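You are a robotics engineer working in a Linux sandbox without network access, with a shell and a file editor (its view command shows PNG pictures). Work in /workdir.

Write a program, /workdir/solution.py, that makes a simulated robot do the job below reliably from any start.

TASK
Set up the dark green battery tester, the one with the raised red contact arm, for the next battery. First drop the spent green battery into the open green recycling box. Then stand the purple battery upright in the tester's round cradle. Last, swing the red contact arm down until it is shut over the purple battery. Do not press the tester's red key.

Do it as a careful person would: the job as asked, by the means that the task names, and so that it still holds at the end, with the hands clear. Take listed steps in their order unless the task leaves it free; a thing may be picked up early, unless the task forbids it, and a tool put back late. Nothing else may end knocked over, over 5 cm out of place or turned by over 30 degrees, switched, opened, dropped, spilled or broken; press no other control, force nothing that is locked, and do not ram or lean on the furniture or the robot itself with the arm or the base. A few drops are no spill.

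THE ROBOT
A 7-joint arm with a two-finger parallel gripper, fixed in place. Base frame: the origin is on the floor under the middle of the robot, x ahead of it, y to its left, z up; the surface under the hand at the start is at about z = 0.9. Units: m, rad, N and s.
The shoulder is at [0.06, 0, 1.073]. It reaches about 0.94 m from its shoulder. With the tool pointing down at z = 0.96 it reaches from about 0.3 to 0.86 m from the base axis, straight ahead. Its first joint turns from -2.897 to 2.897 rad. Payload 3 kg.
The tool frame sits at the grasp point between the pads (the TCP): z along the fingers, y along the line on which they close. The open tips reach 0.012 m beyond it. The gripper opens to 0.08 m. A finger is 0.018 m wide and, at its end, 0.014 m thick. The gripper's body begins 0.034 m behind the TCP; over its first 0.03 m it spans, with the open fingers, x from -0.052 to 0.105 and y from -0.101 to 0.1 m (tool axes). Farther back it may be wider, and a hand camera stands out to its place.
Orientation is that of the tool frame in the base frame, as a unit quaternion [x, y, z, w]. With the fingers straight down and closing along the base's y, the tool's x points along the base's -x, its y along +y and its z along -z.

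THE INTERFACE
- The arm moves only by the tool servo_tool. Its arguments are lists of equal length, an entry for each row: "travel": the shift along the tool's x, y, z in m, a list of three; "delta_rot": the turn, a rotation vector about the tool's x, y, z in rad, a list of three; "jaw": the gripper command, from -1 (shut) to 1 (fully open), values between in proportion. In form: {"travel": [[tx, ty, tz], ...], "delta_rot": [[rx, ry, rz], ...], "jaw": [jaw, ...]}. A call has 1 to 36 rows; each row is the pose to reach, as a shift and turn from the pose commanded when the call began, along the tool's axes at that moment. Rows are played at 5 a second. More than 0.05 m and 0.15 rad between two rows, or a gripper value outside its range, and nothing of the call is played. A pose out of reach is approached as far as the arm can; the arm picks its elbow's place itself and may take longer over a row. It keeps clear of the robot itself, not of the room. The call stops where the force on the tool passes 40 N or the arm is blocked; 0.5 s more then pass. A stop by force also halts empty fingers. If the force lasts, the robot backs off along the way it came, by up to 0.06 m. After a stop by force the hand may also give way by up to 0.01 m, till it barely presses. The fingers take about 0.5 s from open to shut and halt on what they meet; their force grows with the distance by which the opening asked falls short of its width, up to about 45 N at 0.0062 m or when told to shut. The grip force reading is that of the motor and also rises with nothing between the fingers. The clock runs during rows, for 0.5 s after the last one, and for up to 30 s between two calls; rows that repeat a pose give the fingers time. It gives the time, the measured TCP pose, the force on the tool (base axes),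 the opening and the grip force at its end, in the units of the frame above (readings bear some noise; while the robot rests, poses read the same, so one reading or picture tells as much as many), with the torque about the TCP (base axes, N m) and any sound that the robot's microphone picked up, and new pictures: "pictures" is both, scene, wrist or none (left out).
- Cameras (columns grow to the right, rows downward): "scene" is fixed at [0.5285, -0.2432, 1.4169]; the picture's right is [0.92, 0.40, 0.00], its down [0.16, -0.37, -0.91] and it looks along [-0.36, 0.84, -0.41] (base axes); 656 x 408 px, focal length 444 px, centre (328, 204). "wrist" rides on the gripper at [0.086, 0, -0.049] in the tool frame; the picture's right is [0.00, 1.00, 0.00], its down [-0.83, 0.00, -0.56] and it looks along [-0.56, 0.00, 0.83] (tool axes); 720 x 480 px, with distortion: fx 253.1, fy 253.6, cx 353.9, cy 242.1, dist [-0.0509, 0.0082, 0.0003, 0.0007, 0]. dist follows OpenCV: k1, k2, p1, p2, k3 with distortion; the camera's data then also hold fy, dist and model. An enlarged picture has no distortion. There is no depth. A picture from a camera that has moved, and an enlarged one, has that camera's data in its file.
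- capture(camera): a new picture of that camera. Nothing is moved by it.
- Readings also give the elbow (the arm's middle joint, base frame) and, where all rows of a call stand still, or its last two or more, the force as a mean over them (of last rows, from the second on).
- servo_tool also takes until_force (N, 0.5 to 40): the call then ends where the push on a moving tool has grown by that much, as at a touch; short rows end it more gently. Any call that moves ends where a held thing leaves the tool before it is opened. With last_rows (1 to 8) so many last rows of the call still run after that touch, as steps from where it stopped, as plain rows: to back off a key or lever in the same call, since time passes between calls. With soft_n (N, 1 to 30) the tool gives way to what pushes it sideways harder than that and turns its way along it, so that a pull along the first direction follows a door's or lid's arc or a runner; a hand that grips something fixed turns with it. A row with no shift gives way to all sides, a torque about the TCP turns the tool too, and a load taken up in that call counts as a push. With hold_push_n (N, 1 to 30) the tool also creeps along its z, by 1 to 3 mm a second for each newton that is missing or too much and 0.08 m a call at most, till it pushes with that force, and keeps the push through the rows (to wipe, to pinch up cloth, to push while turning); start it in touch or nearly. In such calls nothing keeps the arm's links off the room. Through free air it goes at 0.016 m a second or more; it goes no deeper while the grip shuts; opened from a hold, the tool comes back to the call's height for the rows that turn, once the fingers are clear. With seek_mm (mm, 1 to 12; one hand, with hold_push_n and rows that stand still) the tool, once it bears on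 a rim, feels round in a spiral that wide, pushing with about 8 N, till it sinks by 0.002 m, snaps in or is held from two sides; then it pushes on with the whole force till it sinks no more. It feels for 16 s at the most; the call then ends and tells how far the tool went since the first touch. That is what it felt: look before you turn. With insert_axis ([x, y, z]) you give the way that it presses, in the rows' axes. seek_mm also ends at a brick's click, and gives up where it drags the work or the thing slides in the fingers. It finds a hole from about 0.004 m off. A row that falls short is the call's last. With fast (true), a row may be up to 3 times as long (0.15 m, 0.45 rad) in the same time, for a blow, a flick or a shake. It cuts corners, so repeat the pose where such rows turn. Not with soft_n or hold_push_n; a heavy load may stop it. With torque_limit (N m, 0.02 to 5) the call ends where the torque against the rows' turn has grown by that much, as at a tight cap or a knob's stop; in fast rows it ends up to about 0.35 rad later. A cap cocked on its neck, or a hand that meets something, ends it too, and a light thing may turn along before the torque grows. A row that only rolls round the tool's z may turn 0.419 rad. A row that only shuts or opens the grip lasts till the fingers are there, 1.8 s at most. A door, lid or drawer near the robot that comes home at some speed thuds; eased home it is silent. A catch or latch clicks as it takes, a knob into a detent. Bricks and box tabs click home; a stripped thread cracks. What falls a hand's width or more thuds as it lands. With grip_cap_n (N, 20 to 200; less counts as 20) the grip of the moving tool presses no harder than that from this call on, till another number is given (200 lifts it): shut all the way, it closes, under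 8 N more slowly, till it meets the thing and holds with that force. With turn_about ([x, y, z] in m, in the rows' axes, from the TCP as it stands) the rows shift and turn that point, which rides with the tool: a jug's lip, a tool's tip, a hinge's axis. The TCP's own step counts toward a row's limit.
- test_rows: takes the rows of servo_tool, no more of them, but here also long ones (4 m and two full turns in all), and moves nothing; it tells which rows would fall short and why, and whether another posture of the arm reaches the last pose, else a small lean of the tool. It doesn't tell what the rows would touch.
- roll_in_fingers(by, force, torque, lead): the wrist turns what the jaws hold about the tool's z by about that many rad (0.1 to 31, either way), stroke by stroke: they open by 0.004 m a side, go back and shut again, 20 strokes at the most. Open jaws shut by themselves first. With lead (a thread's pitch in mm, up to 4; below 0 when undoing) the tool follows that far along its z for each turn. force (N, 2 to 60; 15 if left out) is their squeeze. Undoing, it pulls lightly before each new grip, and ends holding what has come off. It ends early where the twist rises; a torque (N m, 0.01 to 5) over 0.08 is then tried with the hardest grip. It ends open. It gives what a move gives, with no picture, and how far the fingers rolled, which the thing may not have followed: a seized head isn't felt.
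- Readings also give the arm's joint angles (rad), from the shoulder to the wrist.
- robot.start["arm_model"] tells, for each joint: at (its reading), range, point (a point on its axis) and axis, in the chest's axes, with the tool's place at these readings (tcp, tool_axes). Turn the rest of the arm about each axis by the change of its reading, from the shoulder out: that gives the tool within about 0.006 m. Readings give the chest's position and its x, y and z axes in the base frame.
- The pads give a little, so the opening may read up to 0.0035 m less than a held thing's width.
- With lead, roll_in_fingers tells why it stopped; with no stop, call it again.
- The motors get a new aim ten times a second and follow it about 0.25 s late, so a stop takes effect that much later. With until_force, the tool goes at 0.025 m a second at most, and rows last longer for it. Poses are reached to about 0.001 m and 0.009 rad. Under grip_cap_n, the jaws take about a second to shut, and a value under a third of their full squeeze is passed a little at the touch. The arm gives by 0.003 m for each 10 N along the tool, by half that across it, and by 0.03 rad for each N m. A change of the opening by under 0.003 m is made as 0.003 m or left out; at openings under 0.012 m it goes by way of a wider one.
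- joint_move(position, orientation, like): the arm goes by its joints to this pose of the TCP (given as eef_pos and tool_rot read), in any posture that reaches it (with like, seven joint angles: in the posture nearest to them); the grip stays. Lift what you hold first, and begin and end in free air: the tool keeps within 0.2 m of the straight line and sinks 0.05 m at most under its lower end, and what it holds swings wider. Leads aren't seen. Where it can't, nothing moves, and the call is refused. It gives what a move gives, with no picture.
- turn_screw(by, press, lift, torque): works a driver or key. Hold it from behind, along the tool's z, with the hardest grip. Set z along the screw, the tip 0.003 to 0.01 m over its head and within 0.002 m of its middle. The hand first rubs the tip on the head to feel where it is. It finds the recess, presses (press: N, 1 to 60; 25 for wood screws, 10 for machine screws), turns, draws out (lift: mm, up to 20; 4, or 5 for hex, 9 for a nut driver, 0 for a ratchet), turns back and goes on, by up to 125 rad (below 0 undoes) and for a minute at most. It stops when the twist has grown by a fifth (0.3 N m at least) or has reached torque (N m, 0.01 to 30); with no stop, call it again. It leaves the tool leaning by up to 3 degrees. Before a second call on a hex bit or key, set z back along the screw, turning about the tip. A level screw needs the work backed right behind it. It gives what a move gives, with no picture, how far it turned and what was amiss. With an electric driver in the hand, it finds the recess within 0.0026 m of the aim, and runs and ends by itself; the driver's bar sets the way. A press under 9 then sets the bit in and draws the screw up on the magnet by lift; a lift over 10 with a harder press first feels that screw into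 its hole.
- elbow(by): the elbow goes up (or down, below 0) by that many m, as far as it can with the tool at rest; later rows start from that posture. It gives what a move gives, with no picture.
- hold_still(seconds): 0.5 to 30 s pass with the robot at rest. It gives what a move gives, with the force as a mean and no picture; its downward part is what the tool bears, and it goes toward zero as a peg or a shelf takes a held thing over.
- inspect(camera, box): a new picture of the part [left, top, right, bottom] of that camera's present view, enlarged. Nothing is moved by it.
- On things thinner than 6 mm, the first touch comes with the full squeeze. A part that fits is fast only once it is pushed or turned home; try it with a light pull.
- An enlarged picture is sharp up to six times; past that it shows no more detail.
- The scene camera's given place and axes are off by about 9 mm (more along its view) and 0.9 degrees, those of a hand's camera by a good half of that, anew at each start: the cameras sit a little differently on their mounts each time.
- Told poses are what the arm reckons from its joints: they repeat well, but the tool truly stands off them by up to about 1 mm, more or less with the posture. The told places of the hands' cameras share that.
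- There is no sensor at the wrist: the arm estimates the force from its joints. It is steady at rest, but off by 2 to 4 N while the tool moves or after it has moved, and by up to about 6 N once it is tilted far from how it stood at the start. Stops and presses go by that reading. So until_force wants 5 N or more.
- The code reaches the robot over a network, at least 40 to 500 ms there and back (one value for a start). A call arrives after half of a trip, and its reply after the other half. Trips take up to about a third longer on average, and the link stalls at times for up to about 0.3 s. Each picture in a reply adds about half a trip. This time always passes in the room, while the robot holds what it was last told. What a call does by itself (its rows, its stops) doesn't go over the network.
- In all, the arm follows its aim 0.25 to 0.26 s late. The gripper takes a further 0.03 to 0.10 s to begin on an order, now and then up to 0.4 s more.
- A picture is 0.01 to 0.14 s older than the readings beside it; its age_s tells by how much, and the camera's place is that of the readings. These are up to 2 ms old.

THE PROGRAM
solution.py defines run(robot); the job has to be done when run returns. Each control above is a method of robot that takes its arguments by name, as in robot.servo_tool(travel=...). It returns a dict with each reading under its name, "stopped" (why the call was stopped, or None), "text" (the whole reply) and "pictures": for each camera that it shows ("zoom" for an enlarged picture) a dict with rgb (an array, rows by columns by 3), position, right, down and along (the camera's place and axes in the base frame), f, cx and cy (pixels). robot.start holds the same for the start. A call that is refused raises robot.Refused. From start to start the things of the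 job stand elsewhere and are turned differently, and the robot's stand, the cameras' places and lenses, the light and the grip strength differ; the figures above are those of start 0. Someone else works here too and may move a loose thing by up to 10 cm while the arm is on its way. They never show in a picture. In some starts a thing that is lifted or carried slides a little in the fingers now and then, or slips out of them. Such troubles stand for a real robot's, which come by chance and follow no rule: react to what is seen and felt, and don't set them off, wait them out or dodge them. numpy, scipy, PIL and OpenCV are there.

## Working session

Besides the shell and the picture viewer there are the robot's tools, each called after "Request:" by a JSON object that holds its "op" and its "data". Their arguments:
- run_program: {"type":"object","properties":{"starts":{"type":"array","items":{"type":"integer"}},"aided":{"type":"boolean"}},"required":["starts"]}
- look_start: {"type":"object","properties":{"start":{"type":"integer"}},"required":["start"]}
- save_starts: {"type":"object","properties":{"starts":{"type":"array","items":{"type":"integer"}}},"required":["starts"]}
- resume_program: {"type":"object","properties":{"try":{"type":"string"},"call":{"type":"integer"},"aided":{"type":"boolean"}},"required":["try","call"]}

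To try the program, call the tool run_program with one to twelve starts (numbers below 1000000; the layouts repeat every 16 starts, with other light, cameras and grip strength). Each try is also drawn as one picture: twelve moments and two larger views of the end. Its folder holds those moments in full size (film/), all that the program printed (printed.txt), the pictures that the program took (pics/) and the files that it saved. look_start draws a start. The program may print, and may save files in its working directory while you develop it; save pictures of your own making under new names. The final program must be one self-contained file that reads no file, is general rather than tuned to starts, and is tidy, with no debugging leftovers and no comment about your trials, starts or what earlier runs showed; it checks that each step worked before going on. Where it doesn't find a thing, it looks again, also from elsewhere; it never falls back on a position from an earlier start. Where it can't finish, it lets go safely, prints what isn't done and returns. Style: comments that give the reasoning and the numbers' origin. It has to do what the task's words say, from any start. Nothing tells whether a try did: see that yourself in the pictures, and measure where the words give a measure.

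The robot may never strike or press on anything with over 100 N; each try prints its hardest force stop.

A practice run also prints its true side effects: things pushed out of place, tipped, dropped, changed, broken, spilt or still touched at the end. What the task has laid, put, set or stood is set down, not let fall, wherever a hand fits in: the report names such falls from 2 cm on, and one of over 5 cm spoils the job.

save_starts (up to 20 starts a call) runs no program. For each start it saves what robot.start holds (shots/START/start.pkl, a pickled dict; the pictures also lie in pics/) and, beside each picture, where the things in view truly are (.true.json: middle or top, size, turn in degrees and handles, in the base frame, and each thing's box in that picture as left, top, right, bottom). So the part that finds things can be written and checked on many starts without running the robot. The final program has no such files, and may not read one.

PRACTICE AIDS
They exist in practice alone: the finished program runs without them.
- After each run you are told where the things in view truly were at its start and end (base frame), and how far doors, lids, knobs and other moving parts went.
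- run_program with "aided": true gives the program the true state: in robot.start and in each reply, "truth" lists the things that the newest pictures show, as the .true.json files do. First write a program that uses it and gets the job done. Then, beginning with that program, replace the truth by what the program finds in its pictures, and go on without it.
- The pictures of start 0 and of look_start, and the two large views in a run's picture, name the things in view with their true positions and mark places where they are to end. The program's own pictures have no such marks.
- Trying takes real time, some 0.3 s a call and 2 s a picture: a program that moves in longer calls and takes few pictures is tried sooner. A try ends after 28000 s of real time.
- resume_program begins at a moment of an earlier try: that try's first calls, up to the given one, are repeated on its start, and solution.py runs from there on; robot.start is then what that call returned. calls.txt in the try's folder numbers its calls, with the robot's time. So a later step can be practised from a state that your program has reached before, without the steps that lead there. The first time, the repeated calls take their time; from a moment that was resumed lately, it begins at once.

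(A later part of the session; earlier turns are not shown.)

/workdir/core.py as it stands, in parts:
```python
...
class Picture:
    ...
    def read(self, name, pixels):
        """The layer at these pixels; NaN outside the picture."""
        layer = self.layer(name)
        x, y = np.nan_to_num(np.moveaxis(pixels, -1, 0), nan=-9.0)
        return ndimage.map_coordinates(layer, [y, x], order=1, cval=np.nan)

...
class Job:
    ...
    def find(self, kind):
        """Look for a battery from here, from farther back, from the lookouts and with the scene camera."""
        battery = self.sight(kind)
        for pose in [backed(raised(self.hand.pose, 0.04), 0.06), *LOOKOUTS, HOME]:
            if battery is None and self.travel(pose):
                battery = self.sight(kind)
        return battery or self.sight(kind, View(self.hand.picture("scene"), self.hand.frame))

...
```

```bash
cd /workdir && sed -n 340,700p src/60_job.py
```

```text
        # A touch within the last 6 mm still leaves the fingertips past the battery's axis.
        if np.linalg.norm(hand.pose[:3] - grasp[:3]) > 0.006:
            hand.move(backed(grasp, STANDOFF), step=0.015)
            return False
        hand.set_jaws(0.0, grip_cap_n=200)
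        # The pads centre the battery between them. If they read its diameter, it lies along them.
        pose = hand.pose
        axes = tool_axes(pose)
        axis = battery.axis @ axes * [1, opening == FULLY_OPEN and not hand.grips(2 * RADIUS), 1]
        self.kind, self.held = kind, Battery((battery.middle - pose[:3]) @ axes * [1, 0, 1], axis)
        return self.holding()

    def pick(self, kind, battery):
        """Take a battery and lift it; returns whether it is in the fingers."""
        if not self.grip(kind, battery):
            self.missed += 1
            if self.missed > 7:
                raise Stuck(f"the {kind} battery can't be taken from where it is")
            return False
        self.missed = 0
        lift = 0.025 + CRADLE_DEPTH * (self.room.batteries.pop(kind) is SEATED)
        return self.hand.move(raised(self.hand.pose, lift), step=0.01) and self.holding()

    def over(self, point, heading, lean):
        """The pose that brings the held battery's middle to a point."""
        return np.r_[point - tool_axes(np.r_[0, 0, 0, heading, lean]) @ self.held.middle, heading, lean]

    def upright_at(self, u, v, foot, heading):
        return self.over(np.r_[u, v, foot + LENGTH / 2], heading, upright_lean(self.held))

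    def release(self):
        """Open, and draw the fingers off: back or up, whichever is freer."""
        pose, opening = self.hand.pose, FULLY_OPEN if self.hand.state["width"] > 0.04 else GRASP_OPENING
        if self.holding():
            axes = tool_axes(pose)
            self.room.batteries[self.kind] = Battery(pose[:3] + axes @ self.held.middle, axes @ self.held.axis)
        self.held = None
        self.hand.set_jaws(opening)
        ways = np.array([backed(pose, STANDOFF), raised(pose, STANDOFF)])
        gaps = np.minimum(self.room.clearance(ways, opening, ignored=self.kind), BERTH)
        self.hand.move(ways[np.argmax(gaps)], step=0.015)

    def rests(self):
        """Groups of poses that rest the held battery on the free counter, with their penalties."""
        room, axis, lean = self.room, self.held.axis, upright_lean(self.held)
        options = grid(FREE_U, FREE_V, HEADINGS[::2])
        penalties = np.abs(options - [FREE_U[0], FREE_V[0], 0]) @ [0.03, 0.03, 0.003]
        if not crosswise(self.held) and abs(lean) < 1.35:
            yield [self.upright_at(u, v, COUNTER, heading) for u, v, heading in options], penalties
        # Where the grasp doesn't allow that, lay it so that it can be taken for standing up.
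        level = 0.0 if abs(axis[1]) > 0.95 else lean - np.sign(lean) * np.pi / 2
        poses = [self.over(np.r_[u, v, COUNTER + RADIUS], heading, level) for u, v, heading in options]
        next_grasps = np.array([standing_up_grasp(Battery([u, v, COUNTER + RADIUS], tool_axes(pose) @ axis))
                                for (u, v, _), pose in zip(options, poses)])
        pinched = room.clearance(next_grasps, GRASP_OPENING) < 0.005
        yield poses, penalties + room.strain(next_grasps) + 0.05 * pinched
        # Taken from above by its foot, it can only be stood on its head, where there is room to take it anew.
        if not crosswise(self.held):
            yield [self.over(np.r_[u, v, COUNTER + LENGTH / 2], heading, wrapped(lean + np.pi))
                   for u, v, heading in options], penalties

    def put_down(self):
        """Lower the held battery onto the counter until it touches."""
        for poses, penalties in self.rests():
            rest = self.best_pose(poses, penalties, approach=lambda pose: raised(pose, GRASP_DEPTH), load=self.held)
            if rest is not None and self.travel(raised(rest, GRASP_DEPTH)):
                self.hand.move(raised(rest, -0.007), step=0.004, until_force=TOUCH)
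                return
            if not self.holding():
                return
        # With no way to a free place, whatever lies under it has to do.
        pose = self.hand.pose
        self.hand.move(raised(pose, COUNTER + 0.01 - pose[2]), until_force=TOUCH)

    def let_go(self):
        """End with the hand empty, open and a little way back, whatever it was doing."""
        if self.hand.opening > 0:
            return
        if self.holding():
            self.put_down()
        if self.hand.state["width"] < 0.02:
            # The battery has slipped out and may lie right beside the fingers.
            self.hand.move(raised(self.hand.pose, 0.02), step=0.01)
        self.release()

    # ---- step 1: the green battery into the box

    def hover_over_box(self):
        """Bring the held battery over the box's middle; returns whether it is there."""
        room = self.room
        for _ in range(5):
            box = room.box
            # A small lean lets the hand come lowest and the camera look in afterwards.
            options = grid(HEADINGS[6:19], [0.25, 0.4, 0.5], [0, -0.012])
            poses = [self.over(np.r_[box[0] + shift, box[1], RIM + LENGTH / 2 + 0.015], heading, lean)
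                     for heading, lean, shift in options]
            hover = self.best_pose(poses, np.abs(options - [0, 0.25, 0]) @ [0.002, 0.01, 0.1], load=self.held)
            if hover is None or not self.travel(hover):
                return False
            # The opening leaves 35 mm of play; the second look shows whether the box stands still.
            for _ in range(4):
                before = room.box
                self.look()
                if np.linalg.norm(room.box[:2] - before[:2]) < 0.005:
                    break
            if np.linalg.norm(room.box[:2] - box[:2]) < 0.016:
                return True
        return False

    def drop_into_box(self):
        """Returns whether the battery was let go over the box's opening."""
        hand = self.hand
        # Plan as if it hung as low in the fingers as it can.
        self.held = Battery(self.held.middle - GRASP_DEPTH * UP @ tool_axes(hand.pose), self.held.axis)
        if not self.hover_over_box():
            return False
        # The shorter the fall the better: go down till the hand is 1 cm from the rim.
        hover = hand.pose
        lower = np.array([raised(hover, -drop) for drop in np.arange(0, 0.08, 0.005)])
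        free = np.sum(np.cumprod(self.room.clearance(lower[1:], GRASP_OPENING) > 0.010))
        if not (hand.move(lower[free], step=0.01, until_force=TOUCH + 3) and self.holding()):
            return False
        self.held = None
        hand.set_jaws(min(hand.state["width"] + 0.02, FULLY_OPEN))
        hand.move(raised(hand.pose, 0.01))
        return True

    def box_has_battery(self):
        """Look down into the box, each time from the pose that shows most of what is yet unseen."""
        box, now = self.room.box, self.hand.pose
        poses = grid(box[0] + np.array([0.02, 0, -0.02]), box[1] + np.array([0, -0.03, 0.03]), [1.075, 1.10],
                     now[3] + np.arange(-1.6, 1.7, 0.4), [0.0, 0.1, 0.2, 0.3])
        spots = box_spots(box, 0.01).reshape(-1, 3)

        def shown(pose):
            axes = tool_axes(pose)
            eye = pose[:3] + axes @ LENS
            # The picture reaches 42 degrees from its centre.
            return through_opening(eye, box, spots) & (unit(spots - eye) @ axes @ LENS_AXIS > np.cos(np.radians(42)))

        for _ in range(3):
            gains = np.array([shown(pose).sum() for pose in poses])
            pose = self.best_pose(poses, 0.003 * np.abs(poses[:, 3] - now[3]) - 0.0003 * gains)
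            if pose is not None:
                self.travel(pose)
            # A battery shows 1 cm2 or more, by how it lies; the grain in a dark box up to 0.2 cm2.
            if box_contents(self.look(), self.room.box) > 0.5e-4:
                return True
            spots = spots[~shown(self.hand.pose)]
        return False

    def discard_green(self):
        for pose in LOOKOUTS:
            if self.room.box is None and self.travel(pose):
                self.look()
        if self.room.box is None:
            raise Stuck("the recycling box is not to be seen")
        dropped = False
        for _ in range(8):
            battery = self.find("green")
            if battery is None:
                # Let go over the opening and nowhere outside: it is in a corner of the box.
                if dropped or self.box_has_battery():
                    return
                raise Stuck("the green battery is not to be seen")
            if in_box(battery.middle, self.room.box):
                return
            dropped = self.pick("green", battery) and self.drop_into_box()
            if not dropped:
                self.let_go()
            elif self.box_has_battery():
                return
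        raise Stuck("the green battery could not be brought to the box")

    # ---- step 2: the purple battery into the cradle

    def gauge_held(self):
        """Measure how the purple battery sits in the fingers now, as it may have slid."""
        view, pose = self.look(), self.hand.pose
        axes = tool_axes(pose)

        def slid(moves):
            # Between the pads it can shift along the tool's x and z and turn about its y.
            turns = Rotation.from_rotvec(np.outer(moves[:, 2], [0, 1, 0]))
            middles = turns.apply(self.held.middle) + moves[:, [0]] * [1, 0, 0] + moves[:, [1]] * [0, 0, 1]
            return pose[:3] + middles @ axes.T, turns.apply(self.held.axis) @ axes.T

        judge = label_judge(view, "purple", pose[:3] + axes @ self.held.middle, 0.06)

        def score(moves):
            return judge(*slid(moves))

        moves = grid(np.arange(-0.025, 0.026, 0.005), np.arange(-0.015, 0.031, 0.005), np.arange(-0.6, 0.61, 0.15))
        move, _ = climb(score, moves[np.argmax(score(moves))], [0.002, 0.002, 0.05], 3)
        battery, fit = refine_purple(view, Battery(*(x[0] for x in slid(move[None]))), 0.003, 0.003, 0.05)
        if fit > 0.6:
            # Across the pads it is centred, which they know better than the camera.
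            self.held = Battery((battery.middle - pose[:3]) @ axes * [1, 0, 1], battery.axis @ axes * [1, 0, 1])

    def cradle_heading(self):
        """The heading at which the battery, as it is held, can be lowered into the cradle, or None."""
        if crosswise(self.held) or not 0 < upright_lean(self.held) < 0.7:
            return None
        headings = HEADINGS[8:17]
        pose = self.best_pose([self.upright_at(0, 0, DECK, heading) for heading in headings],
                              0.004 * np.abs(headings), approach=lambda pose: raised(pose, 0.04))
        return None if pose is None else pose[3]

    def lower_into_cradle(self, heading):
        """Returns whether the battery, still held, is seen to stand on the cradle's floor."""
        hand = self.hand
        hand.move(self.upright_at(0, 0, CRADLE_TOP + 0.008, heading), step=0.008, until_force=TOUCH)
        if not self.holding():
            return False
        self.gauge_held()
        # Aim 5 mm under the cradle's floor, so that the touch ends the move.
        hand.move(*[self.upright_at(0, 0, DECK + rise, heading) for rise in (CRADLE_DEPTH + 0.004, -0.005)],
                  step=0.004, until_force=TOUCH)
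        if self.holding() and seated_score(self.look(), "purple") > FAIR_FIT:
            return True
        # The cradle's play is hardly more than the aim's error of 1 mm, so it may bear on the rim.
        if self.holding():
            hand.feel_for_hole()
        return self.holding() and seated_score(self.look(), "purple") > FAIR_FIT

    def seat(self):
        """Stand the held battery in the cradle and let go; returns whether that was done."""
        hand = self.hand
        # It is carried low to just before the tester, and only there lifted over the cradle's rim.
        for u, foot in ((-0.115, DECK - 0.005), (0.0, CRADLE_TOP + GRASP_DEPTH + 0.004)):
            heading = self.cradle_heading()
            if heading is None or not self.travel(self.upright_at(u, 0, foot, heading)):
                return False
            self.gauge_held()
        for _ in range(3):
            if self.lower_into_cradle(heading):
                self.release()
                return True
            if not (self.holding() and hand.move(raised(hand.pose, 0.025), step=0.01) and self.holding()):
                break
            self.gauge_held()
        return False

    def load_purple(self):
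        battery = self.room.batteries.get("purple")
        # Each fall takes up to three more rounds: to lay it right, to stand it up, to seat it.
        for _ in range(40):
            battery = battery or self.find("purple")
            if battery is None:
                raise Stuck("the purple battery is not to be seen")
            if battery is SEATED:
                return
            if not (self.pick("purple", battery) and self.seat()):
                self.let_go()
            battery = None
        raise Stuck("the purple battery could not be seated")

    # ---- step 3: the contact arm

    def swing(self, start):
        """Take the paddle by its sides and lead it along its arc until it bears on the battery."""
        hand = self.hand

        def at(angle):
            # The slight lean keeps the wrist out from under the shelf.
            return np.r_[arm_point(angle, PADDLE_RADIUS), 0.0, 0.15]

        hand.set_jaws(PADDLE_OPENING)
        if not self.travel(backed(at(start), 0.03)):
            return
        if hand.move(at(start), step=0.01, until_force=TOUCH + 3):
            # A light grip lets the paddle turn between the pads; it needs a second to build up.
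            hand.set_jaws(0.0, grip_cap_n=20)
            hand.set_jaws(0.0)
            if hand.grips(2 * PADDLE_HALF[1]):
                arc = [at(angle) for angle in np.arange(start, np.radians(9), -np.radians(5))]
                if hand.move(at(start), *arc[1:]):
                    # Aiming 3 mm past the battery presses it home with some 10 N, as the arm gives.
                    hand.move(*[at(angle) for angle in np.radians([7, 5, 3, 1, -1])], until_force=25)
        hand.set_jaws(PADDLE_OPENING)
        hand.move(backed(hand.pose, 0.035))

    def shut_arm(self):
        angle = RAISED
        for _ in range(3):
            self.swing(angle)
            self.travel(FACING)
            view = self.look()
            angle, score = arm_angle(view)
            if score > 0.4 and angle < SHUT:
                # The paddle hides part of the label.
                if seated_score(view, "purple") < FAIR_FIT - 0.1:
                    raise Stuck("the purple battery is not under the arm")
                return
            # Near its top stop the paddle is seen end on, and its angle can't be told.
            if score < 0.4 or angle > np.radians(85):
                angle = RAISED
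        raise Stuck("the contact arm is not seen shut")

    def tidy_up(self):
        """Leave nothing in the fingers, the box where it stood and the hand clear of the work."""
        self.bumps = 0
        if self.hand.frame.any():
            self.let_go()
            self.travel(HOME)
        if self.box_stood is not None:
            self.look()
            if not any(self.slide_box(self.box_stood) for _ in range(3)):
                raise Stuck("the box could not be slid back")


def run(robot):
    def finished(step):
        try:
            step()
        except (Stuck, robot.Refused) as reason:
            print(f"Stopped: {reason}.")
            return False
        return True

    job = Job(robot)
    steps = [("find the tester", job.find_tester),
             ("drop the green battery into the box", job.discard_green),
             ("stand the purple battery in the cradle", job.load_purple),
             ("shut the contact arm", job.shut_arm)]
    # The order matters, so no step is begun unless the one before it is done.
    while steps and finished(steps[0][1]):
        steps.pop(0)
    undone = [name for name, _ in steps] + ([] if finished(job.tidy_up) else ["tidy up"])
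    print(f"Not done: {'; '.join(undone)}." if undone else "Done.")
```

```bash
cd /workdir && python3 - <<'E'
p='src/60_job.py'
s=open(p).read()
old='''        dropped = False
        for _ in range(8):
            battery = self.find("green")'''
new='''        dropped = False
        for _ in range(16):
            battery = self.find("green")'''
assert old in s
open(p,'w').write(s.replace(old,new))
E
./build.sh && cmp core.py solution.py && wc -l solution.py && awk 'length>120{print FILENAME": "FNR": "length}' solution.py; python3 -m pyflakes solution.py 2>&1 | head; grep -n -i -E "trial|debug|truth|start [0-9]|run [0-9]|open\(|pickle|earlier" solution.py; python3 - <<'E'
import re,ast
s=open('/workdir/solution.py').read()
t=ast.parse(s)
names=set()
for n in ast.walk(t):
    if isinstance(n,(ast.FunctionDef,ast.ClassDef)): names.add(n.name)
for n in t.body:
    if isinstance(n,ast.Assign):
        for x in ast.walk(n.targets[0]):
            if isinstance(x,ast.Name): names.add(x.id)
print([n for n in names if len(re.findall(r'\b'+n+r'\b',s))<2])
E
cp -r src src_v070; cp solution.py solution_v070.py
```

```text
1640 solution.py
python3.13: No module named pyflakes
958:        # Where even the best is tight, bend the first few by trial and error.
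[]
```

Request:
{"op": "run_program", "data": {"starts": [7000,7001,7002,7003,7004,7005,7006,7007,7008,7009,7010,7011], "aided": false}}

```text
start 7000: the program ran to its end; ended at 134 s after 78 calls; force stops 0; side effects: none; picture: runs/070_start7000/film.png
truly, at the start (base frame, m): battery middle [0.267, 0.536, 0.965], turned -135.0 degrees; battery recycling box middle [0.355, 0.658, 0.965], turned 142.0 degrees; battery middle [0.271, 0.278, 0.93], turned -39.0 degrees; battery cradle top [0.267, 0.536, 0.935], turned -45.0 degrees; battery tester contact arm middle [0.307, 0.576, 1.052], turned to 105.0 degrees (shut 0.0, open 105.0); light bulb middle [0.38, 0.281, 0.956], turned -135.0 degrees; light bulb middle [0.437, 0.225, 0.956], turned -135.0 degrees; bulb test key middle [0.55, 0.274, 0.957], slid to -0.0 (shut 0.0, open 0.003); light bulb middle [0.494, 0.168, 0.956], turned -135.0 degrees; battery test key middle [0.304, 0.46, 0.942], slid to -0.0 (shut 0.0, open 0.003)
truly, at the end (base frame, m): battery recycling box middle [0.352, 0.657, 0.965], turned 142.0 degrees; battery middle [0.268, 0.537, 0.965], turned 35.0 degrees; battery cradle top [0.267, 0.536, 0.935], turned -45.0 degrees; battery tester contact arm middle [0.262, 0.531, 1.005], turned to 1.4 degrees (shut 0.0, open 105.0); battery test key middle [0.304, 0.46, 0.942], slid to -0.0 (shut 0.0, open 0.003); light bulb middle [0.38, 0.281, 0.956], turned -135.0 degrees; soap press lever middle [0.042, 0.65, 1.217], turned to -0.0 degrees (shut 0.0, open 55.0); light bulb middle [0.437, 0.225, 0.956], turned -135.0 degrees; soap press ram middle [0.069, 0.677, 1.051], slid to 0.0 (shut 0.0, open 0.037); soap press punch middle [0.069, 0.677, 1.001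], slid to -0.0 (shut 0.0, open 0.01); light bulb middle [0.494, 0.168, 0.956], turned -135.0 degrees; bulb test key middle [0.55, 0.274, 0.957], slid to -0.0 (shut 0.0, open 0.003); soap bar middle [-0.062, 0.525, 0.913], turned -45.0 degrees
truly, parts that move: battery tester contact arm turns from 0 (shut) to 105 (open) degrees: 105 at the start, 1.3 to 105 on the way, 1.4 at the end; bulb test key slides from 0 (shut) to 3 (open) mm: -0 at the start, -0 to -0 on the way, -0 at the end; battery test key slides from 0 (shut) to 3 (open) mm: -0 at the start, -0 to -0 on the way, -0 at the end; soap press lever turns from 0 (shut) to 55 (open) degrees: -0 at the start, -0 to -0 on the way, -0 at the end; soap press ram slides from 0 (shut) to 37 (open) mm: 0 at the start, 0 to 0 on the way, 0 at the end; soap press punch slides from 0 (shut) to 10 (open) mm: -0 at the start, -0 to -0 on the way, -0 at the end
Done.

start 7001: the program ran to its end; ended at 114 s after 86 calls; force stops 0; side effects: none; picture: runs/070_start7001/film.png
truly, at the start (base frame, m): battery middle [0.303, 0.501, 0.965], turned -135.0 degrees; battery recycling box middle [0.501, 0.511, 0.965], turned -146.0 degrees; battery middle [0.361, 0.026, 0.93], turned -26.0 degrees; battery cradle top [0.303, 0.501, 0.935], turned -45.0 degrees; battery tester contact arm middle [0.342, 0.54, 1.052], turned to 105.0 degrees (shut 0.0, open 105.0); soap press lever middle [0.078, 0.615, 1.217], turned to -0.0 degrees (shut 0.0, open 55.0); soap press ram middle [0.105, 0.642, 1.051], slid to 0.0 (shut 0.0, open 0.037); soap press punch middle [0.105, 0.642, 1.001], slid to -0.0 (shut 0.0, open 0.01); soap bar middle [0.015, 0.449, 0.913], turned -45.0 degrees; soap bar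 middle [0.093, 0.371, 0.913], turned -45.0 degrees; duster middle [0.242, 0.831, 1.309], its own corners [[0.16, 0.903, 1.238], [0.306, 0.753, 1.242], [0.319, 0.766, 1.24], [0.175, 0.915, 1.242]], 13% lying open
truly, at the end (base frame, m): battery recycling box middle [0.497, 0.508, 0.965], turned -146.0 degrees; battery middle [0.303, 0.5, 0.965], turned -161.0 degrees; battery cradle top [0.303, 0.501, 0.935], turned -45.0 degrees; battery tester contact arm middle [0.298, 0.496, 1.005], turned to 1.4 degrees (shut 0.0, open 105.0); battery test key middle [0.339, 0.424, 0.942], slid to -0.0 (shut 0.0, open 0.003); light bulb middle [0.416, 0.246, 0.956], turned -135.0 degrees; soap press lever middle [0.078, 0.615, 1.217], turned to -0.0 degrees (shut 0.0, open 55.0); soap bar middle [0.093, 0.371, 0.913], turned -45.0 degrees; light bulb middle [0.472, 0.19, 0.956], turned -135.0 degrees; soap press ram middle [0.105, 0.642, 1.051], slid to 0.0 (shut 0.0, open 0.037); soap press punch middle [0.105, 0.642, 1.001], slid to -0.0 (shut 0.0, open 0.01); soap bar middle [0.015, 0.449, 0.913], turned -45.0 degrees; light bulb middle [0.529, 0.133, 0.956], turned -135.0 degrees; bulb test key middle [0.585, 0.239, 0.957], slid to -0.0 (shut 0.0, open 0.003)
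truly, parts that move: battery tester contact arm turns from 0 (shut) to 105 (open) degrees: 105 at the start, 1.3 to 105 on the way, 1.4 at the end; soap press lever turns from 0 (shut) to 55 (open) degrees: -0 at the start, -0 to -0 on the way, -0 at the end; soap press ram slides from 0 (shut) to 37 (open) mm: 0 at the start, 0 to 0 on the way, 0 at the end; soap press punch slides from 0 (shut) to 10 (open) mm: -0 at the start, -0 to -0 on the way, -0 at the end; battery test key slides from 0 (shut) to 3 (open) mm: -0 at the start, -0 to -0 on the way, -0 at the end; bulb test key slides from 0 (shut) to 3 (open) mm: -0 at the start, -0 to -0 on the way, -0 at the end
Done.

start 7002: the program ran to its end; ended at 115 s after 84 calls; force stops 0; side effects: none; picture: runs/070_start7002/film.png
truly, at the start (base frame, m): battery middle [0.16, 0.618, 0.965], turned -90.0 degrees; battery recycling box middle [0.157, 0.77, 0.965], turned -2.0 degrees; battery middle [0.418, 0.326, 0.93], turned 58.0 degrees; battery cradle top [0.16, 0.618, 0.935], turned 0.0 degrees; battery tester contact arm middle [0.16, 0.674, 1.052], turned to 105.0 degrees (shut 0.0, open 105.0); soap press lever middle [-0.08, 0.54, 1.217], turned to -0.0 degrees (shut 0.0, open 55.0); soap press ram middle [-0.08, 0.578, 1.051], slid to 0.0 (shut 0.0, open 0.037); soap press punch middle [-0.08, 0.578, 1.001], slid to -0.0 (shut 0.0, open 0.01); soap bar middle [-0.033, 0.378, 0.913], turned 0.0 degrees; soap bar middle [0.077, 0.378, 0.913], turned 0.0 degrees; duster middle [-0.117, 0.809, 1.309], its own corners [[-0.225, 0.802, 1.238], [-0.016, 0.799, 1.242], [-0.016, 0.817, 1.24], [-0.223, 0.82, 1.242]], 13% lying open; battery test key middle [0.24, 0.59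, 0.942], slid to -0.0 (shut 0.0, open 0.003)
truly, at the end (base frame, m): battery recycling box middle [0.157, 0.766, 0.965], turned -2.0 degrees; battery middle [0.161, 0.619, 0.965], turned 58.0 degrees; battery cradle top [0.16, 0.618, 0.935], turned 0.0 degrees; battery tester contact arm middle [0.16, 0.611, 1.005], turned to 1.4 degrees (shut 0.0, open 105.0); battery test key middle [0.24, 0.59, 0.942], slid to -0.0 (shut 0.0, open 0.003); light bulb middle [0.42, 0.518, 0.956], turned -90.0 degrees; soap press lever middle [-0.08, 0.54, 1.217], turned to -0.0 degrees (shut 0.0, open 55.0); soap bar middle [0.077, 0.378, 0.913], turned 0.0 degrees; light bulb middle [0.5, 0.518, 0.956], turned -90.0 degrees; soap press ram middle [-0.08, 0.578, 1.051], slid to 0.0 (shut 0.0, open 0.037); soap press punch middle [-0.08, 0.578, 1.001], slid to -0.0 (shut 0.0, open 0.01); soap bar middle [-0.033, 0.378, 0.913], turned 0.0 degrees; light bulb middle [0.58, 0.518, 0.956], turned -90.0 degrees; bulb test key middle [0.545, 0.633, 0.957], slid to -0.0 (shut 0.0, open 0.003)
truly, parts that move: battery tester contact arm turns from 0 (shut) to 105 (open) degrees: 105 at the start, 1.3 to 105 on the way, 1.4 at the end; soap press lever turns from 0 (shut) to 55 (open) degrees: -0 at the start, -0 to -0 on the way, -0 at the end; soap press ram slides from 0 (shut) to 37 (open) mm: 0 at the start, 0 to 0 on the way, 0 at the end; soap press punch slides from 0 (shut) to 10 (open) mm: -0 at the start, -0 to -0 on the way, -0 at the end; battery test key slides from 0 (shut) to 3 (open) mm: -0 at the start, -0 to -0 on the way, -0 at the end; bulb test key slides from 0 (shut) to 3 (open) mm: -0 at the start, -0 to -0 on the way, -0 at the end
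Done.

start 7003: the program ran to its end; ended at 100 s after 82 calls; force stops 0; side effects: none; picture: runs/070_start7003/film.png
truly, at the start (base frame, m): battery middle [0.303, 0.501, 0.965], turned -135.0 degrees; battery recycling box middle [0.488, 0.536, 0.965], turned -37.0 degrees; battery middle [0.286, 0.317, 0.93], turned 131.0 degrees; battery cradle top [0.303, 0.501, 0.935], turned -45.0 degrees; battery tester contact arm middle [0.342, 0.54, 1.052], turned to 105.0 degrees (shut 0.0, open 105.0); light bulb middle [0.416, 0.246, 0.956], turned -135.0 degrees; light bulb middle [0.472, 0.19, 0.956], turned -135.0 degrees; light bulb middle [0.529, 0.133, 0.956], turned -135.0 degrees; bulb test key middle [0.585, 0.239, 0.957], slid to -0.0 (shut 0.0, open 0.003); battery test key middle [0.339, 0.424, 0.942], slid to -0.0 (shut 0.0, open 0.003); paint tin middle [0.543, -0.051, 0.956], turned -45.0 degrees
truly, at the end (base frame, m): battery recycling box middle [0.487, 0.536, 0.965], turned -37.0 degrees; battery middle [0.303, 0.501, 0.965], turned -169.0 degrees; battery cradle top [0.303, 0.501, 0.935], turned -45.0 degrees; battery tester contact arm middle [0.298, 0.496, 1.005], turned to 1.4 degrees (shut 0.0, open 105.0); battery test key middle [0.339, 0.424, 0.942], slid to -0.0 (shut 0.0, open 0.003); light bulb middle [0.416, 0.246, 0.956], turned -135.0 degrees; soap press lever middle [0.078, 0.615, 1.217], turned to -0.0 degrees (shut 0.0, open 55.0); light bulb middle [0.472, 0.19, 0.956], turned -135.0 degrees; soap bar middle [0.054, 0.409, 0.913], turned -45.0 degrees; soap press ram middle [0.105, 0.642, 1.051], slid to 0.0 (shut 0.0, open 0.037); soap press punch middle [0.105, 0.642, 1.001], slid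 to -0.0 (shut 0.0, open 0.01); light bulb middle [0.529, 0.133, 0.956], turned -135.0 degrees; bulb test key middle [0.585, 0.239, 0.957], slid to -0.0 (shut 0.0, open 0.003); soap bar middle [-0.023, 0.487, 0.913], turned -45.0 degrees
truly, parts that move: battery tester contact arm turns from 0 (shut) to 105 (open) degrees: 105 at the start, 1.2 to 105 on the way, 1.4 at the end; bulb test key slides from 0 (shut) to 3 (open) mm: -0 at the start, -0 to -0 on the way, -0 at the end; battery test key slides from 0 (shut) to 3 (open) mm: -0 at the start, -0 to -0 on the way, -0 at the end; soap press lever turns from 0 (shut) to 55 (open) degrees: -0 at the start, -0 to -0 on the way, -0 at the end; soap press ram slides from 0 (shut) to 37 (open) mm: 0 at the start, 0 to 0 on the way, 0 at the end; soap press punch slides from 0 (shut) to 10 (open) mm: -0 at the start, -0 to -0 on the way, -0 at the end
Done.

start 7004: the program ran to its end; ended at 112 s after 89 calls; force stops 0; side effects: none; picture: runs/070_start7004/film.png
truly, at the start (base frame, m): battery middle [0.303, 0.571, 0.965], turned -135.0 degrees; battery recycling box middle [0.521, 0.556, 0.965], turned 35.0 degrees; battery middle [0.286, 0.439, 0.93], turned -29.0 degrees; battery cradle top [0.303, 0.571, 0.935], turned -45.0 degrees; battery tester contact arm middle [0.342, 0.611, 1.052], turned to 105.0 degrees (shut 0.0, open 105.0); light bulb middle [0.472, 0.26, 0.956], turned -135.0 degrees; light bulb middle [0.529, 0.204, 0.956], turned -135.0 degrees; light bulb middle [0.416, 0.317, 0.956], turned -135.0 degrees; bulb test key middle [0.585, 0.31, 0.957], slid to -0.0 (shut 0.0, open 0.003); paint tin middle [0.628, 0.105, 0.956], turned -45.0 degrees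; paint tin middle [0.543, 0.02, 0.956], turned -45.0 degrees; battery test key middle [0.339, 0.495, 0.942], slid to -0.0 (shut 0.0, open 0.003)
truly, at the end (base frame, m): battery recycling box middle [0.519, 0.555, 0.965], turned 35.0 degrees; battery middle [0.303, 0.572, 0.965], turned 45.0 degrees; battery cradle top [0.303, 0.571, 0.935], turned -45.0 degrees; battery tester contact arm middle [0.298, 0.566, 1.005], turned to 1.4 degrees (shut 0.0, open 105.0); battery test key middle [0.339, 0.495, 0.942], slid to -0.0 (shut 0.0, open 0.003); light bulb middle [0.416, 0.317, 0.956], turned -135.0 degrees; soap press lever middle [0.078, 0.686, 1.217], turned to -0.0 degrees (shut 0.0, open 55.0); light bulb middle [0.472, 0.26, 0.956], turned -135.0 degrees; soap press ram middle [0.105, 0.713, 1.051], slid to 0.0 (shut 0.0, open 0.037); soap bar middle [0.021, 0.513, 0.913], turned -45.0 degrees; soap press punch middle [0.105, 0.713, 1.001], slid to -0.0 (shut 0.0, open 0.01); light bulb middle [0.529, 0.204, 0.956], turned -135.0 degrees; bulb test key middle [0.585, 0.31, 0.957], slid to -0.0 (shut 0.0, open 0.003)
truly, parts that move: battery tester contact arm turns from 0 (shut) to 105 (open) degrees: 105 at the start, 1.3 to 105 on the way, 1.4 at the end; bulb test key slides from 0 (shut) to 3 (open) mm: -0 at the start, -0 to -0 on the way, -0 at the end; battery test key slides from 0 (shut) to 3 (open) mm: -0 at the start, -0 to -0 on the way, -0 at the end; soap press lever turns from 0 (shut) to 55 (open) degrees: -0 at the start, -0 to -0 on the way, -0 at the end; soap press ram slides from 0 (shut) to 37 (open) mm: 0 at the start, 0 to 0 on the way, 0 at the end; soap press punch slides from 0 (shut) to 10 (open) mm: -0 at the start, -0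 to -0 on the way, -0 at the end
Done.

start 7005: the program ran to its end; ended at 217 s after 180 calls; force stops 0; side effects: none; picture: runs/070_start7005/film.png
truly, at the start (base frame, m): battery middle [0.267, 0.536, 0.965], turned -135.0 degrees; battery recycling box middle [0.481, 0.528, 0.965], turned 34.0 degrees; battery middle [0.128, 0.308, 0.93], turned 2.0 degrees; battery cradle top [0.267, 0.536, 0.935], turned -45.0 degrees; battery tester contact arm middle [0.307, 0.576, 1.052], turned to 105.0 degrees (shut 0.0, open 105.0); soap press lever middle [0.042, 0.65, 1.217], turned to -0.0 degrees (shut 0.0, open 55.0); soap bar middle [-0.016, 0.479, 0.913], turned -45.0 degrees; soap bar middle [-0.093, 0.557, 0.913], turned -45.0 degrees; soap press ram middle [0.069, 0.677, 1.051], slid to 0.0 (shut 0.0, open 0.037); soap press punch middle [0.069, 0.677, 1.001], slid to -0.0 (shut 0.0, open 0.01); engraver start key middle [-0.157, 0.819, 0.977], slid to -0.0 (shut 0.0, open 0.003)
truly, at the end (base frame, m): battery recycling box middle [0.479, 0.526, 0.965], turned 34.0 degrees; battery middle [0.268, 0.535, 0.965], turned 151.0 degrees; battery cradle top [0.267, 0.536, 0.935], turned -45.0 degrees; battery tester contact arm middle [0.262, 0.531, 1.005], turned to 1.4 degrees (shut 0.0, open 105.0); battery test key middle [0.304, 0.46, 0.942], slid to -0.0 (shut 0.0, open 0.003); light bulb middle [0.38, 0.281, 0.956], turned -135.0 degrees; soap press lever middle [0.042, 0.65, 1.217], turned to -0.0 degrees (shut 0.0, open 55.0); light bulb middle [0.437, 0.225, 0.956], turned -135.0 degrees; soap press ram middle [0.069, 0.677, 1.051], slid to 0.0 (shut 0.0, open 0.037); soap bar middle [-0.016, 0.479, 0.913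], turned -45.0 degrees; soap press punch middle [0.069, 0.677, 1.001], slid to -0.0 (shut 0.0, open 0.01); soap cube middle [0.467, 0.475, 1.533], turned -48.0 degrees; wax pot middle [0.363, 0.594, 1.545], turned -49.0 degrees; light bulb middle [0.494, 0.168, 0.956], turned -135.0 degrees; bulb test key middle [0.55, 0.274, 0.957], slid to -0.0 (shut 0.0, open 0.003); wax pot middle [0.281, 0.673, 1.545], turned -46.0 degrees
truly, parts that move: battery tester contact arm turns from 0 (shut) to 105 (open) degrees: 105 at the start, 1.3 to 105 on the way, 1.4 at the end; soap press lever turns from 0 (shut) to 55 (open) degrees: -0 at the start, -0 to -0 on the way, -0 at the end; soap press ram slides from 0 (shut) to 37 (open) mm: 0 at the start, 0 to 0 on the way, 0 at the end; soap press punch slides from 0 (shut) to 10 (open) mm: -0 at the start, -0 to -0 on the way, -0 at the end; engraver start key slides from 0 (shut) to 3 (open) mm: -0 at the start, -0 to -0 on the way, -0 at the end; battery test key slides from 0 (shut) to 3 (open) mm: -0 at the start, -0 to -0 on the way, -0 at the end; bulb test key slides from 0 (shut) to 3 (open) mm: -0 at the start, -0 to -0 on the way, -0 at the end
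Done.

start 7006: the program ran to its end; ended at 120 s after 84 calls; force stops 0; side effects: none; picture: runs/070_start7006/film.png
truly, at the start (base frame, m): battery middle [0.232, 0.571, 0.965], turned -135.0 degrees; battery recycling box middle [0.388, 0.616, 0.965], turned -56.0 degrees; battery middle [0.172, 0.427, 0.93], turned -34.0 degrees; battery cradle top [0.232, 0.571, 0.935], turned -45.0 degrees; battery tester contact arm middle [0.271, 0.611, 1.052], turned to 105.0 degrees (shut 0.0, open 105.0); soap press lever middle [0.007, 0.686, 1.217], turned to -0.0 degrees (shut 0.0, open 55.0); soap press ram middle [0.034, 0.713, 1.051], slid to 0.0 (shut 0.0, open 0.037); soap press punch middle [0.034, 0.713, 1.001], slid to -0.0 (shut 0.0, open 0.01); soap bar middle [-0.022, 0.486, 0.913], turned -45.0 degrees; soap bar middle [-0.1, 0.564, 0.913], turned -45.0 degrees
truly, at the end (base frame, m): battery recycling box middle [0.388, 0.616, 0.965], turned -56.0 degrees; battery middle [0.231, 0.572, 0.965], turned -33.0 degrees; battery cradle top [0.232, 0.571, 0.935], turned -45.0 degrees; battery tester contact arm middle [0.227, 0.566, 1.005], turned to 1.4 degrees (shut 0.0, open 105.0); battery test key middle [0.269, 0.495, 0.942], slid to -0.0 (shut 0.0, open 0.003); light bulb middle [0.345, 0.317, 0.956], turned -135.0 degrees; soap press lever middle [0.007, 0.686, 1.217], turned to -0.0 degrees (shut 0.0, open 55.0); light bulb middle [0.402, 0.26, 0.956], turned -135.0 degrees; soap bar middle [-0.022, 0.486, 0.913], turned -45.0 degrees; soap press ram middle [0.034, 0.713, 1.051], slid to 0.0 (shut 0.0, open 0.037); soap press punch middle [0.034, 0.713, 1.001], slid to -0.0 (shut 0.0, open 0.01); light bulb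 middle [0.458, 0.204, 0.956], turned -135.0 degrees; bulb test key middle [0.515, 0.31, 0.957], slid to -0.0 (shut 0.0, open 0.003); soap bar middle [-0.1, 0.564, 0.913], turned -45.0 degrees
truly, parts that move: battery tester contact arm turns from 0 (shut) to 105 (open) degrees: 105 at the start, 1.3 to 105 on the way, 1.4 at the end; soap press lever turns from 0 (shut) to 55 (open) degrees: -0 at the start, -0 to -0 on the way, -0 at the end; soap press ram slides from 0 (shut) to 37 (open) mm: 0 at the start, 0 to 0 on the way, 0 at the end; soap press punch slides from 0 (shut) to 10 (open) mm: -0 at the start, -0 to -0 on the way, -0 at the end; battery test key slides from 0 (shut) to 3 (open) mm: -0 at the start, -0 to -0 on the way, -0 at the end; bulb test key slides from 0 (shut) to 3 (open) mm: -0 at the start, -0 to -0 on the way, -0 at the end
Done.

start 7007: the program ran to its end; ended at 127 s after 101 calls; force stops 0; side effects: none; picture: runs/070_start7007/film.png
truly, at the start (base frame, m): battery middle [0.267, 0.536, 0.965], turned -135.0 degrees; battery recycling box middle [0.434, 0.588, 0.965], turned -45.0 degrees; battery middle [0.338, 0.198, 0.93], turned -161.0 degrees; battery cradle top [0.267, 0.536, 0.935], turned -45.0 degrees; battery tester contact arm middle [0.307, 0.576, 1.052], turned to 105.0 degrees (shut 0.0, open 105.0); light bulb middle [0.437, 0.225, 0.956], turned -135.0 degrees; light bulb middle [0.494, 0.168, 0.956], turned -135.0 degrees; light bulb middle [0.38, 0.281, 0.956], turned -135.0 degrees; bulb test key middle [0.55, 0.274, 0.957], slid to -0.0 (shut 0.0, open 0.003); paint tin middle [0.593, 0.069, 0.956], turned -45.0 degrees; paint tin middle [0.508, -0.016, 0.956],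 turned -45.0 degrees; battery test key middle [0.304, 0.46, 0.942], slid to -0.0 (shut 0.0, open 0.003)
truly, at the end (base frame, m): battery recycling box middle [0.434, 0.588, 0.965], turned -45.0 degrees; battery middle [0.268, 0.535, 0.965], turned -119.0 degrees; battery cradle top [0.267, 0.536, 0.935], turned -45.0 degrees; battery tester contact arm middle [0.262, 0.531, 1.005], turned to 1.4 degrees (shut 0.0, open 105.0); battery test key middle [0.304, 0.46, 0.942], slid to -0.0 (shut 0.0, open 0.003); light bulb middle [0.38, 0.281, 0.956], turned -135.0 degrees; soap press lever middle [0.042, 0.65, 1.217], turned to -0.0 degrees (shut 0.0, open 55.0); light bulb middle [0.437, 0.225, 0.956], turned -135.0 degrees; soap press ram middle [0.069, 0.677, 1.051], slid to 0.0 (shut 0.0, open 0.037); soap bar middle [-0.008, 0.472, 0.913], turned -45.0 degrees; soap press punch middle [0.069, 0.677, 1.001], slid to -0.0 (shut 0.0, open 0.01); light bulb middle [0.494, 0.168, 0.956], turned -135.0 degrees; bulb test key middle [0.55, 0.274, 0.957], slid to -0.0 (shut 0.0, open 0.003)
truly, parts that move: battery tester contact arm turns from 0 (shut) to 105 (open) degrees: 105 at the start, 1.2 to 105 on the way, 1.4 at the end; bulb test key slides from 0 (shut) to 3 (open) mm: -0 at the start, -0 to -0 on the way, -0 at the end; battery test key slides from 0 (shut) to 3 (open) mm: -0 at the start, -0 to -0 on the way, -0 at the end; soap press lever turns from 0 (shut) to 55 (open) degrees: -0 at the start, -0 to -0 on the way, -0 at the end; soap press ram slides from 0 (shut) to 37 (open) mm: 0 at the start, 0 to 0 on the way, 0 at the end; soap press punch slides from 0 (shut) to 10 (open) mm: -0 at the start, -0 to -0 on the way, -0 at the end
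Done.

start 7008: the program ran to its end; ended at 217 s after 128 calls; force stops 0; side effects: none; picture: runs/070_start7008/film.png
truly, at the start (base frame, m): battery middle [0.267, 0.536, 0.965], turned -135.0 degrees; battery recycling box middle [0.361, 0.636, 0.965], turned -46.0 degrees; battery middle [0.307, 0.218, 0.93], turned 119.0 degrees; battery cradle top [0.267, 0.536, 0.935], turned -45.0 degrees; battery tester contact arm middle [0.307, 0.576, 1.052], turned to 105.0 degrees (shut 0.0, open 105.0); soap press lever middle [0.042, 0.65, 1.217], turned to -0.0 degrees (shut 0.0, open 55.0); soap press ram middle [0.069, 0.677, 1.051], slid to 0.0 (shut 0.0, open 0.037); soap press punch middle [0.069, 0.677, 1.001], slid to -0.0 (shut 0.0, open 0.01); duster middle [0.206, 0.867, 1.309], its own corners [[0.125, 0.938, 1.238], [0.271, 0.789, 1.242], [0.284, 0.801, 1.24], [0.139, 0.95, 1.242]], 13% lying open; soap bar middle [-0.014, 0.477, 0.913], turned -45.0 degrees
truly, at the end (base frame, m): battery recycling box middle [0.361, 0.636, 0.965], turned -46.0 degrees; battery middle [0.268, 0.535, 0.965], turned 158.0 degrees; battery cradle top [0.267, 0.536, 0.935], turned -45.0 degrees; battery tester contact arm middle [0.262, 0.531, 1.005], turned to 1.4 degrees (shut 0.0, open 105.0); battery test key middle [0.304, 0.46, 0.942], slid to -0.0 (shut 0.0, open 0.003); light bulb middle [0.38, 0.282, 0.956], turned -135.0 degrees; soap press lever middle [0.042, 0.65, 1.217], turned to -0.0 degrees (shut 0.0, open 55.0); light bulb middle [0.437, 0.225, 0.956], turned -135.0 degrees; soap press ram middle [0.069, 0.677, 1.051], slid to 0.0 (shut 0.0, open 0.037); soap bar middle [-0.014, 0.477, 0.913], turned -45.0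 degrees; soap press punch middle [0.069, 0.677, 1.001], slid to -0.0 (shut 0.0, open 0.01); light bulb middle [0.494, 0.168, 0.956], turned -135.0 degrees; bulb test key middle [0.55, 0.274, 0.957], slid to -0.0 (shut 0.0, open 0.003)
truly, parts that move: battery tester contact arm turns from 0 (shut) to 105 (open) degrees: 105 at the start, 1.3 to 105 on the way, 1.4 at the end; soap press lever turns from 0 (shut) to 55 (open) degrees: -0 at the start, -0 to -0 on the way, -0 at the end; soap press ram slides from 0 (shut) to 37 (open) mm: 0 at the start, 0 to 0 on the way, 0 at the end; soap press punch slides from 0 (shut) to 10 (open) mm: -0 at the start, -0 to -0 on the way, -0 at the end; battery test key slides from 0 (shut) to 3 (open) mm: -0 at the start, -0 to -0 on the way, -0 at the end; bulb test key slides from 0 (shut) to 3 (open) mm: -0 at the start, -0 to -0 on the way, -0 at the end; engraver head slides from -50 (shut) to 105 (open) mm: 100 at the start, 100 to 100 on the way, 100 at the end; engraver quill slides from 0 (shut) to 6 (open) mm: -0 at the start, -0 to -0 on the way, -0 at the end
Done.

start 7009: the program ran to its end; ended at 125 s after 79 calls; force stops 0; side effects: none; picture: runs/070_start7009/film.png
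truly, at the start (base frame, m): battery middle [0.267, 0.536, 0.965], turned -135.0 degrees; battery recycling box middle [0.486, 0.536, 0.965], turned -45.0 degrees; battery middle [0.228, 0.312, 0.93], turned -177.0 degrees; battery cradle top [0.267, 0.536, 0.935], turned -45.0 degrees; battery tester contact arm middle [0.307, 0.576, 1.052], turned to 105.0 degrees (shut 0.0, open 105.0); soap press lever middle [0.042, 0.65, 1.217], turned to -0.0 degrees (shut 0.0, open 55.0); soap press ram middle [0.069, 0.677, 1.051], slid to 0.0 (shut 0.0, open 0.037); soap bar middle [0.044, 0.419, 0.913], turned -45.0 degrees; soap bar middle [-0.033, 0.497, 0.913], turned -45.0 degrees; soap press punch middle [0.069, 0.677, 1.001], slid to -0.0 (shut 0.0, open 0.01); battery test key middle [0.304, 0.46, 0.942], slid to -0.0 (shut 0.0, open 0.003)
truly, at the end (base frame, m): battery recycling box middle [0.485, 0.534, 0.965], turned -45.0 degrees; battery middle [0.267, 0.535, 0.965], turned -120.0 degrees; battery cradle top [0.267, 0.536, 0.935], turned -45.0 degrees; battery tester contact arm middle [0.262, 0.531, 1.005], turned to 1.4 degrees (shut 0.0, open 105.0); battery test key middle [0.304, 0.46, 0.942], slid to -0.0 (shut 0.0, open 0.003); light bulb middle [0.38, 0.282, 0.956], turned -135.0 degrees; soap press lever middle [0.042, 0.65, 1.217], turned to -0.0 degrees (shut 0.0, open 55.0); soap bar middle [0.044, 0.419, 0.913], turned -45.0 degrees; light bulb middle [0.437, 0.225, 0.956], turned -135.0 degrees; soap press ram middle [0.069, 0.677, 1.051], slid to 0.0 (shut 0.0, open 0.037); soap press punch middle [0.069, 0.677, 1.001], slid to -0.0 (shut 0.0, open 0.01); soap bar middle [-0.033, 0.497, 0.913], turned -45.0 degrees; light bulb middle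 [0.494, 0.168, 0.956], turned -135.0 degrees; bulb test key middle [0.55, 0.274, 0.957], slid to -0.0 (shut 0.0, open 0.003)
truly, parts that move: battery tester contact arm turns from 0 (shut) to 105 (open) degrees: 105 at the start, 1.3 to 105 on the way, 1.4 at the end; soap press lever turns from 0 (shut) to 55 (open) degrees: -0 at the start, -0 to -0 on the way, -0 at the end; soap press ram slides from 0 (shut) to 37 (open) mm: 0 at the start, 0 to 0 on the way, 0 at the end; soap press punch slides from 0 (shut) to 10 (open) mm: -0 at the start, -0 to -0 on the way, -0 at the end; battery test key slides from 0 (shut) to 3 (open) mm: -0 at the start, -0 to -0 on the way, -0 at the end; bulb test key slides from 0 (shut) to 3 (open) mm: -0 at the start, -0 to -0 on the way, -0 at the end
Done.

start 7010: the program ran to its end; ended at 142 s after 99 calls; force stops 0; side effects: none; picture: runs/070_start7010/film.png
truly, at the start (base frame, m): battery middle [0.267, 0.536, 0.965], turned -135.0 degrees; battery recycling box middle [0.46, 0.563, 0.965], turned -45.0 degrees; battery middle [0.264, 0.198, 0.93], turned -60.0 degrees; battery cradle top [0.267, 0.536, 0.935], turned -45.0 degrees; battery tester contact arm middle [0.307, 0.576, 1.052], turned to 105.0 degrees (shut 0.0, open 105.0); soap press lever middle [0.042, 0.65, 1.217], turned to -0.0 degrees (shut 0.0, open 55.0); soap press ram middle [0.069, 0.677, 1.051], slid to 0.0 (shut 0.0, open 0.037); soap press punch middle [0.069, 0.677, 1.001], slid to -0.0 (shut 0.0, open 0.01); soap bar middle [-0.06, 0.524, 0.913], turned -45.0 degrees; soap bar middle [0.018, 0.446, 0.913], turned -45.0 degrees; battery test key middle [0.304, 0.46, 0.942], slid to -0.0 (shut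 0.0, open 0.003); engraver start key middle [-0.157, 0.819, 0.977], slid to -0.0 (shut 0.0, open 0.003); engraver quill middle [-0.122, 0.868, 1.014], slid to -0.0 (shut 0.0, open 0.006)
truly, at the end (base frame, m): battery recycling box middle [0.458, 0.561, 0.965], turned -45.0 degrees; battery middle [0.267, 0.536, 0.965], turned 60.0 degrees; battery cradle top [0.267, 0.536, 0.935], turned -45.0 degrees; battery tester contact arm middle [0.262, 0.531, 1.005], turned to 1.4 degrees (shut 0.0, open 105.0); battery test key middle [0.304, 0.46, 0.942], slid to -0.0 (shut 0.0, open 0.003); light bulb middle [0.38, 0.281, 0.956], turned -135.0 degrees; soap press lever middle [0.042, 0.65, 1.217], turned to -0.0 degrees (shut 0.0, open 55.0); light bulb middle [0.437, 0.225, 0.956], turned -135.0 degrees; soap bar middle [0.018, 0.446, 0.913], turned -45.0 degrees; soap press ram middle [0.069, 0.677, 1.051], slid to 0.0 (shut 0.0, open 0.037); soap press punch middle [0.069, 0.677, 1.001], slid to -0.0 (shut 0.0, open 0.01); light bulb middle [0.494, 0.168, 0.956], turned -135.0 degrees; bulb test key middle [0.55, 0.274, 0.957], slid to -0.0 (shut 0.0, open 0.003); soap bar middle [-0.06, 0.524, 0.913], turned -45.0 degrees
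truly, parts that move: battery tester contact arm turns from 0 (shut) to 105 (open) degrees: 105 at the start, 1.3 to 105 on the way, 1.4 at the end; soap press lever turns from 0 (shut) to 55 (open) degrees: -0 at the start, -0 to -0 on the way, -0 at the end; soap press ram slides from 0 (shut) to 37 (open) mm: 0 at the start, 0 to 0 on the way, 0 at the end; soap press punch slides from 0 (shut) to 10 (open) mm: -0 at the start, -0 to -0 on the way, -0 at the end; battery test key slides from 0 (shut) to 3 (open) mm: -0 at the start, -0 to -0 on the way, -0 at the end; engraver start key slides from 0 (shut) to 3 (open) mm: -0 at the start, -0 to -0 on the way, -0 at the end; engraver quill slides from 0 (shut) to 6 (open) mm: -0 at the start, -0 to -0 on the way, -0 at the end; bulb test key slides from 0 (shut) to 3 (open) mm: -0 at the start, -0 to -0 on the way, -0 at the end
Done.

start 7011: the program ran to its end; ended at 97 s after 81 calls; force stops 0; side effects: none; picture: runs/070_start7011/film.png
truly, at the start (base frame, m): battery middle [0.303, 0.571, 0.965], turned -135.0 degrees; battery recycling box middle [0.494, 0.599, 0.965], turned -45.0 degrees; battery middle [0.11, 0.332, 0.93], turned -135.0 degrees; battery cradle top [0.303, 0.571, 0.935], turned -45.0 degrees; battery tester contact arm middle [0.342, 0.611, 1.052], turned to 105.0 degrees (shut 0.0, open 105.0); soap press lever middle [0.078, 0.686, 1.217], turned to -0.0 degrees (shut 0.0, open 55.0); soap press ram middle [0.105, 0.713, 1.051], slid to 0.0 (shut 0.0, open 0.037); soap bar middle [0.052, 0.482, 0.913], turned -45.0 degrees; soap press punch middle [0.105, 0.713, 1.001], slid to -0.0 (shut 0.0, open 0.01); soap bar middle [-0.025, 0.56, 0.913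], turned -45.0 degrees; battery test key middle [0.339, 0.495, 0.942], slid to -0.0 (shut 0.0, open 0.003)
truly, at the end (base frame, m): battery recycling box middle [0.493, 0.597, 0.965], turned -45.0 degrees; battery middle [0.304, 0.571, 0.965], turned -75.0 degrees; battery cradle top [0.303, 0.571, 0.935], turned -45.0 degrees; battery tester contact arm middle [0.298, 0.566, 1.006], turned to 2.8 degrees (shut 0.0, open 105.0); battery test key middle [0.339, 0.495, 0.942], slid to -0.0 (shut 0.0, open 0.003); light bulb middle [0.416, 0.317, 0.956], turned -135.0 degrees; soap press lever middle [0.078, 0.686, 1.217], turned to -0.0 degrees (shut 0.0, open 55.0); light bulb middle [0.472, 0.26, 0.956], turned -135.0 degrees; soap bar middle [0.052, 0.482, 0.913], turned -45.0 degrees; soap press ram middle [0.105, 0.713, 1.051], slid to 0.0 (shut 0.0, open 0.037); soap press punch middle [0.105, 0.713, 1.001], slid to -0.0 (shut 0.0, open 0.01); light bulb middle [0.529, 0.204, 0.956], turned -135.0 degrees; bulb test key middle [0.585, 0.31, 0.957], slid to -0.0 (shut 0.0, open 0.003); soap bar middle [-0.025, 0.56, 0.913], turned -45.0 degrees
truly, parts that move: battery tester contact arm turns from 0 (shut) to 105 (open) degrees: 105 at the start, 1.3 to 105 on the way, 2.8 at the end; soap press lever turns from 0 (shut) to 55 (open) degrees: -0 at the start, -0 to -0 on the way, -0 at the end; soap press ram slides from 0 (shut) to 37 (open) mm: 0 at the start, 0 to 0 on the way, 0 at the end; soap press punch slides from 0 (shut) to 10 (open) mm: -0 at the start, -0 to -0 on the way, -0 at the end; battery test key slides from 0 (shut) to 3 (open) mm: -0 at the start, -0 to -0 on the way, -0 at the end; bulb test key slides from 0 (shut) to 3 (open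) mm: -0 at the start, -0 to -0 on the way, -0 at the end
Done.
```

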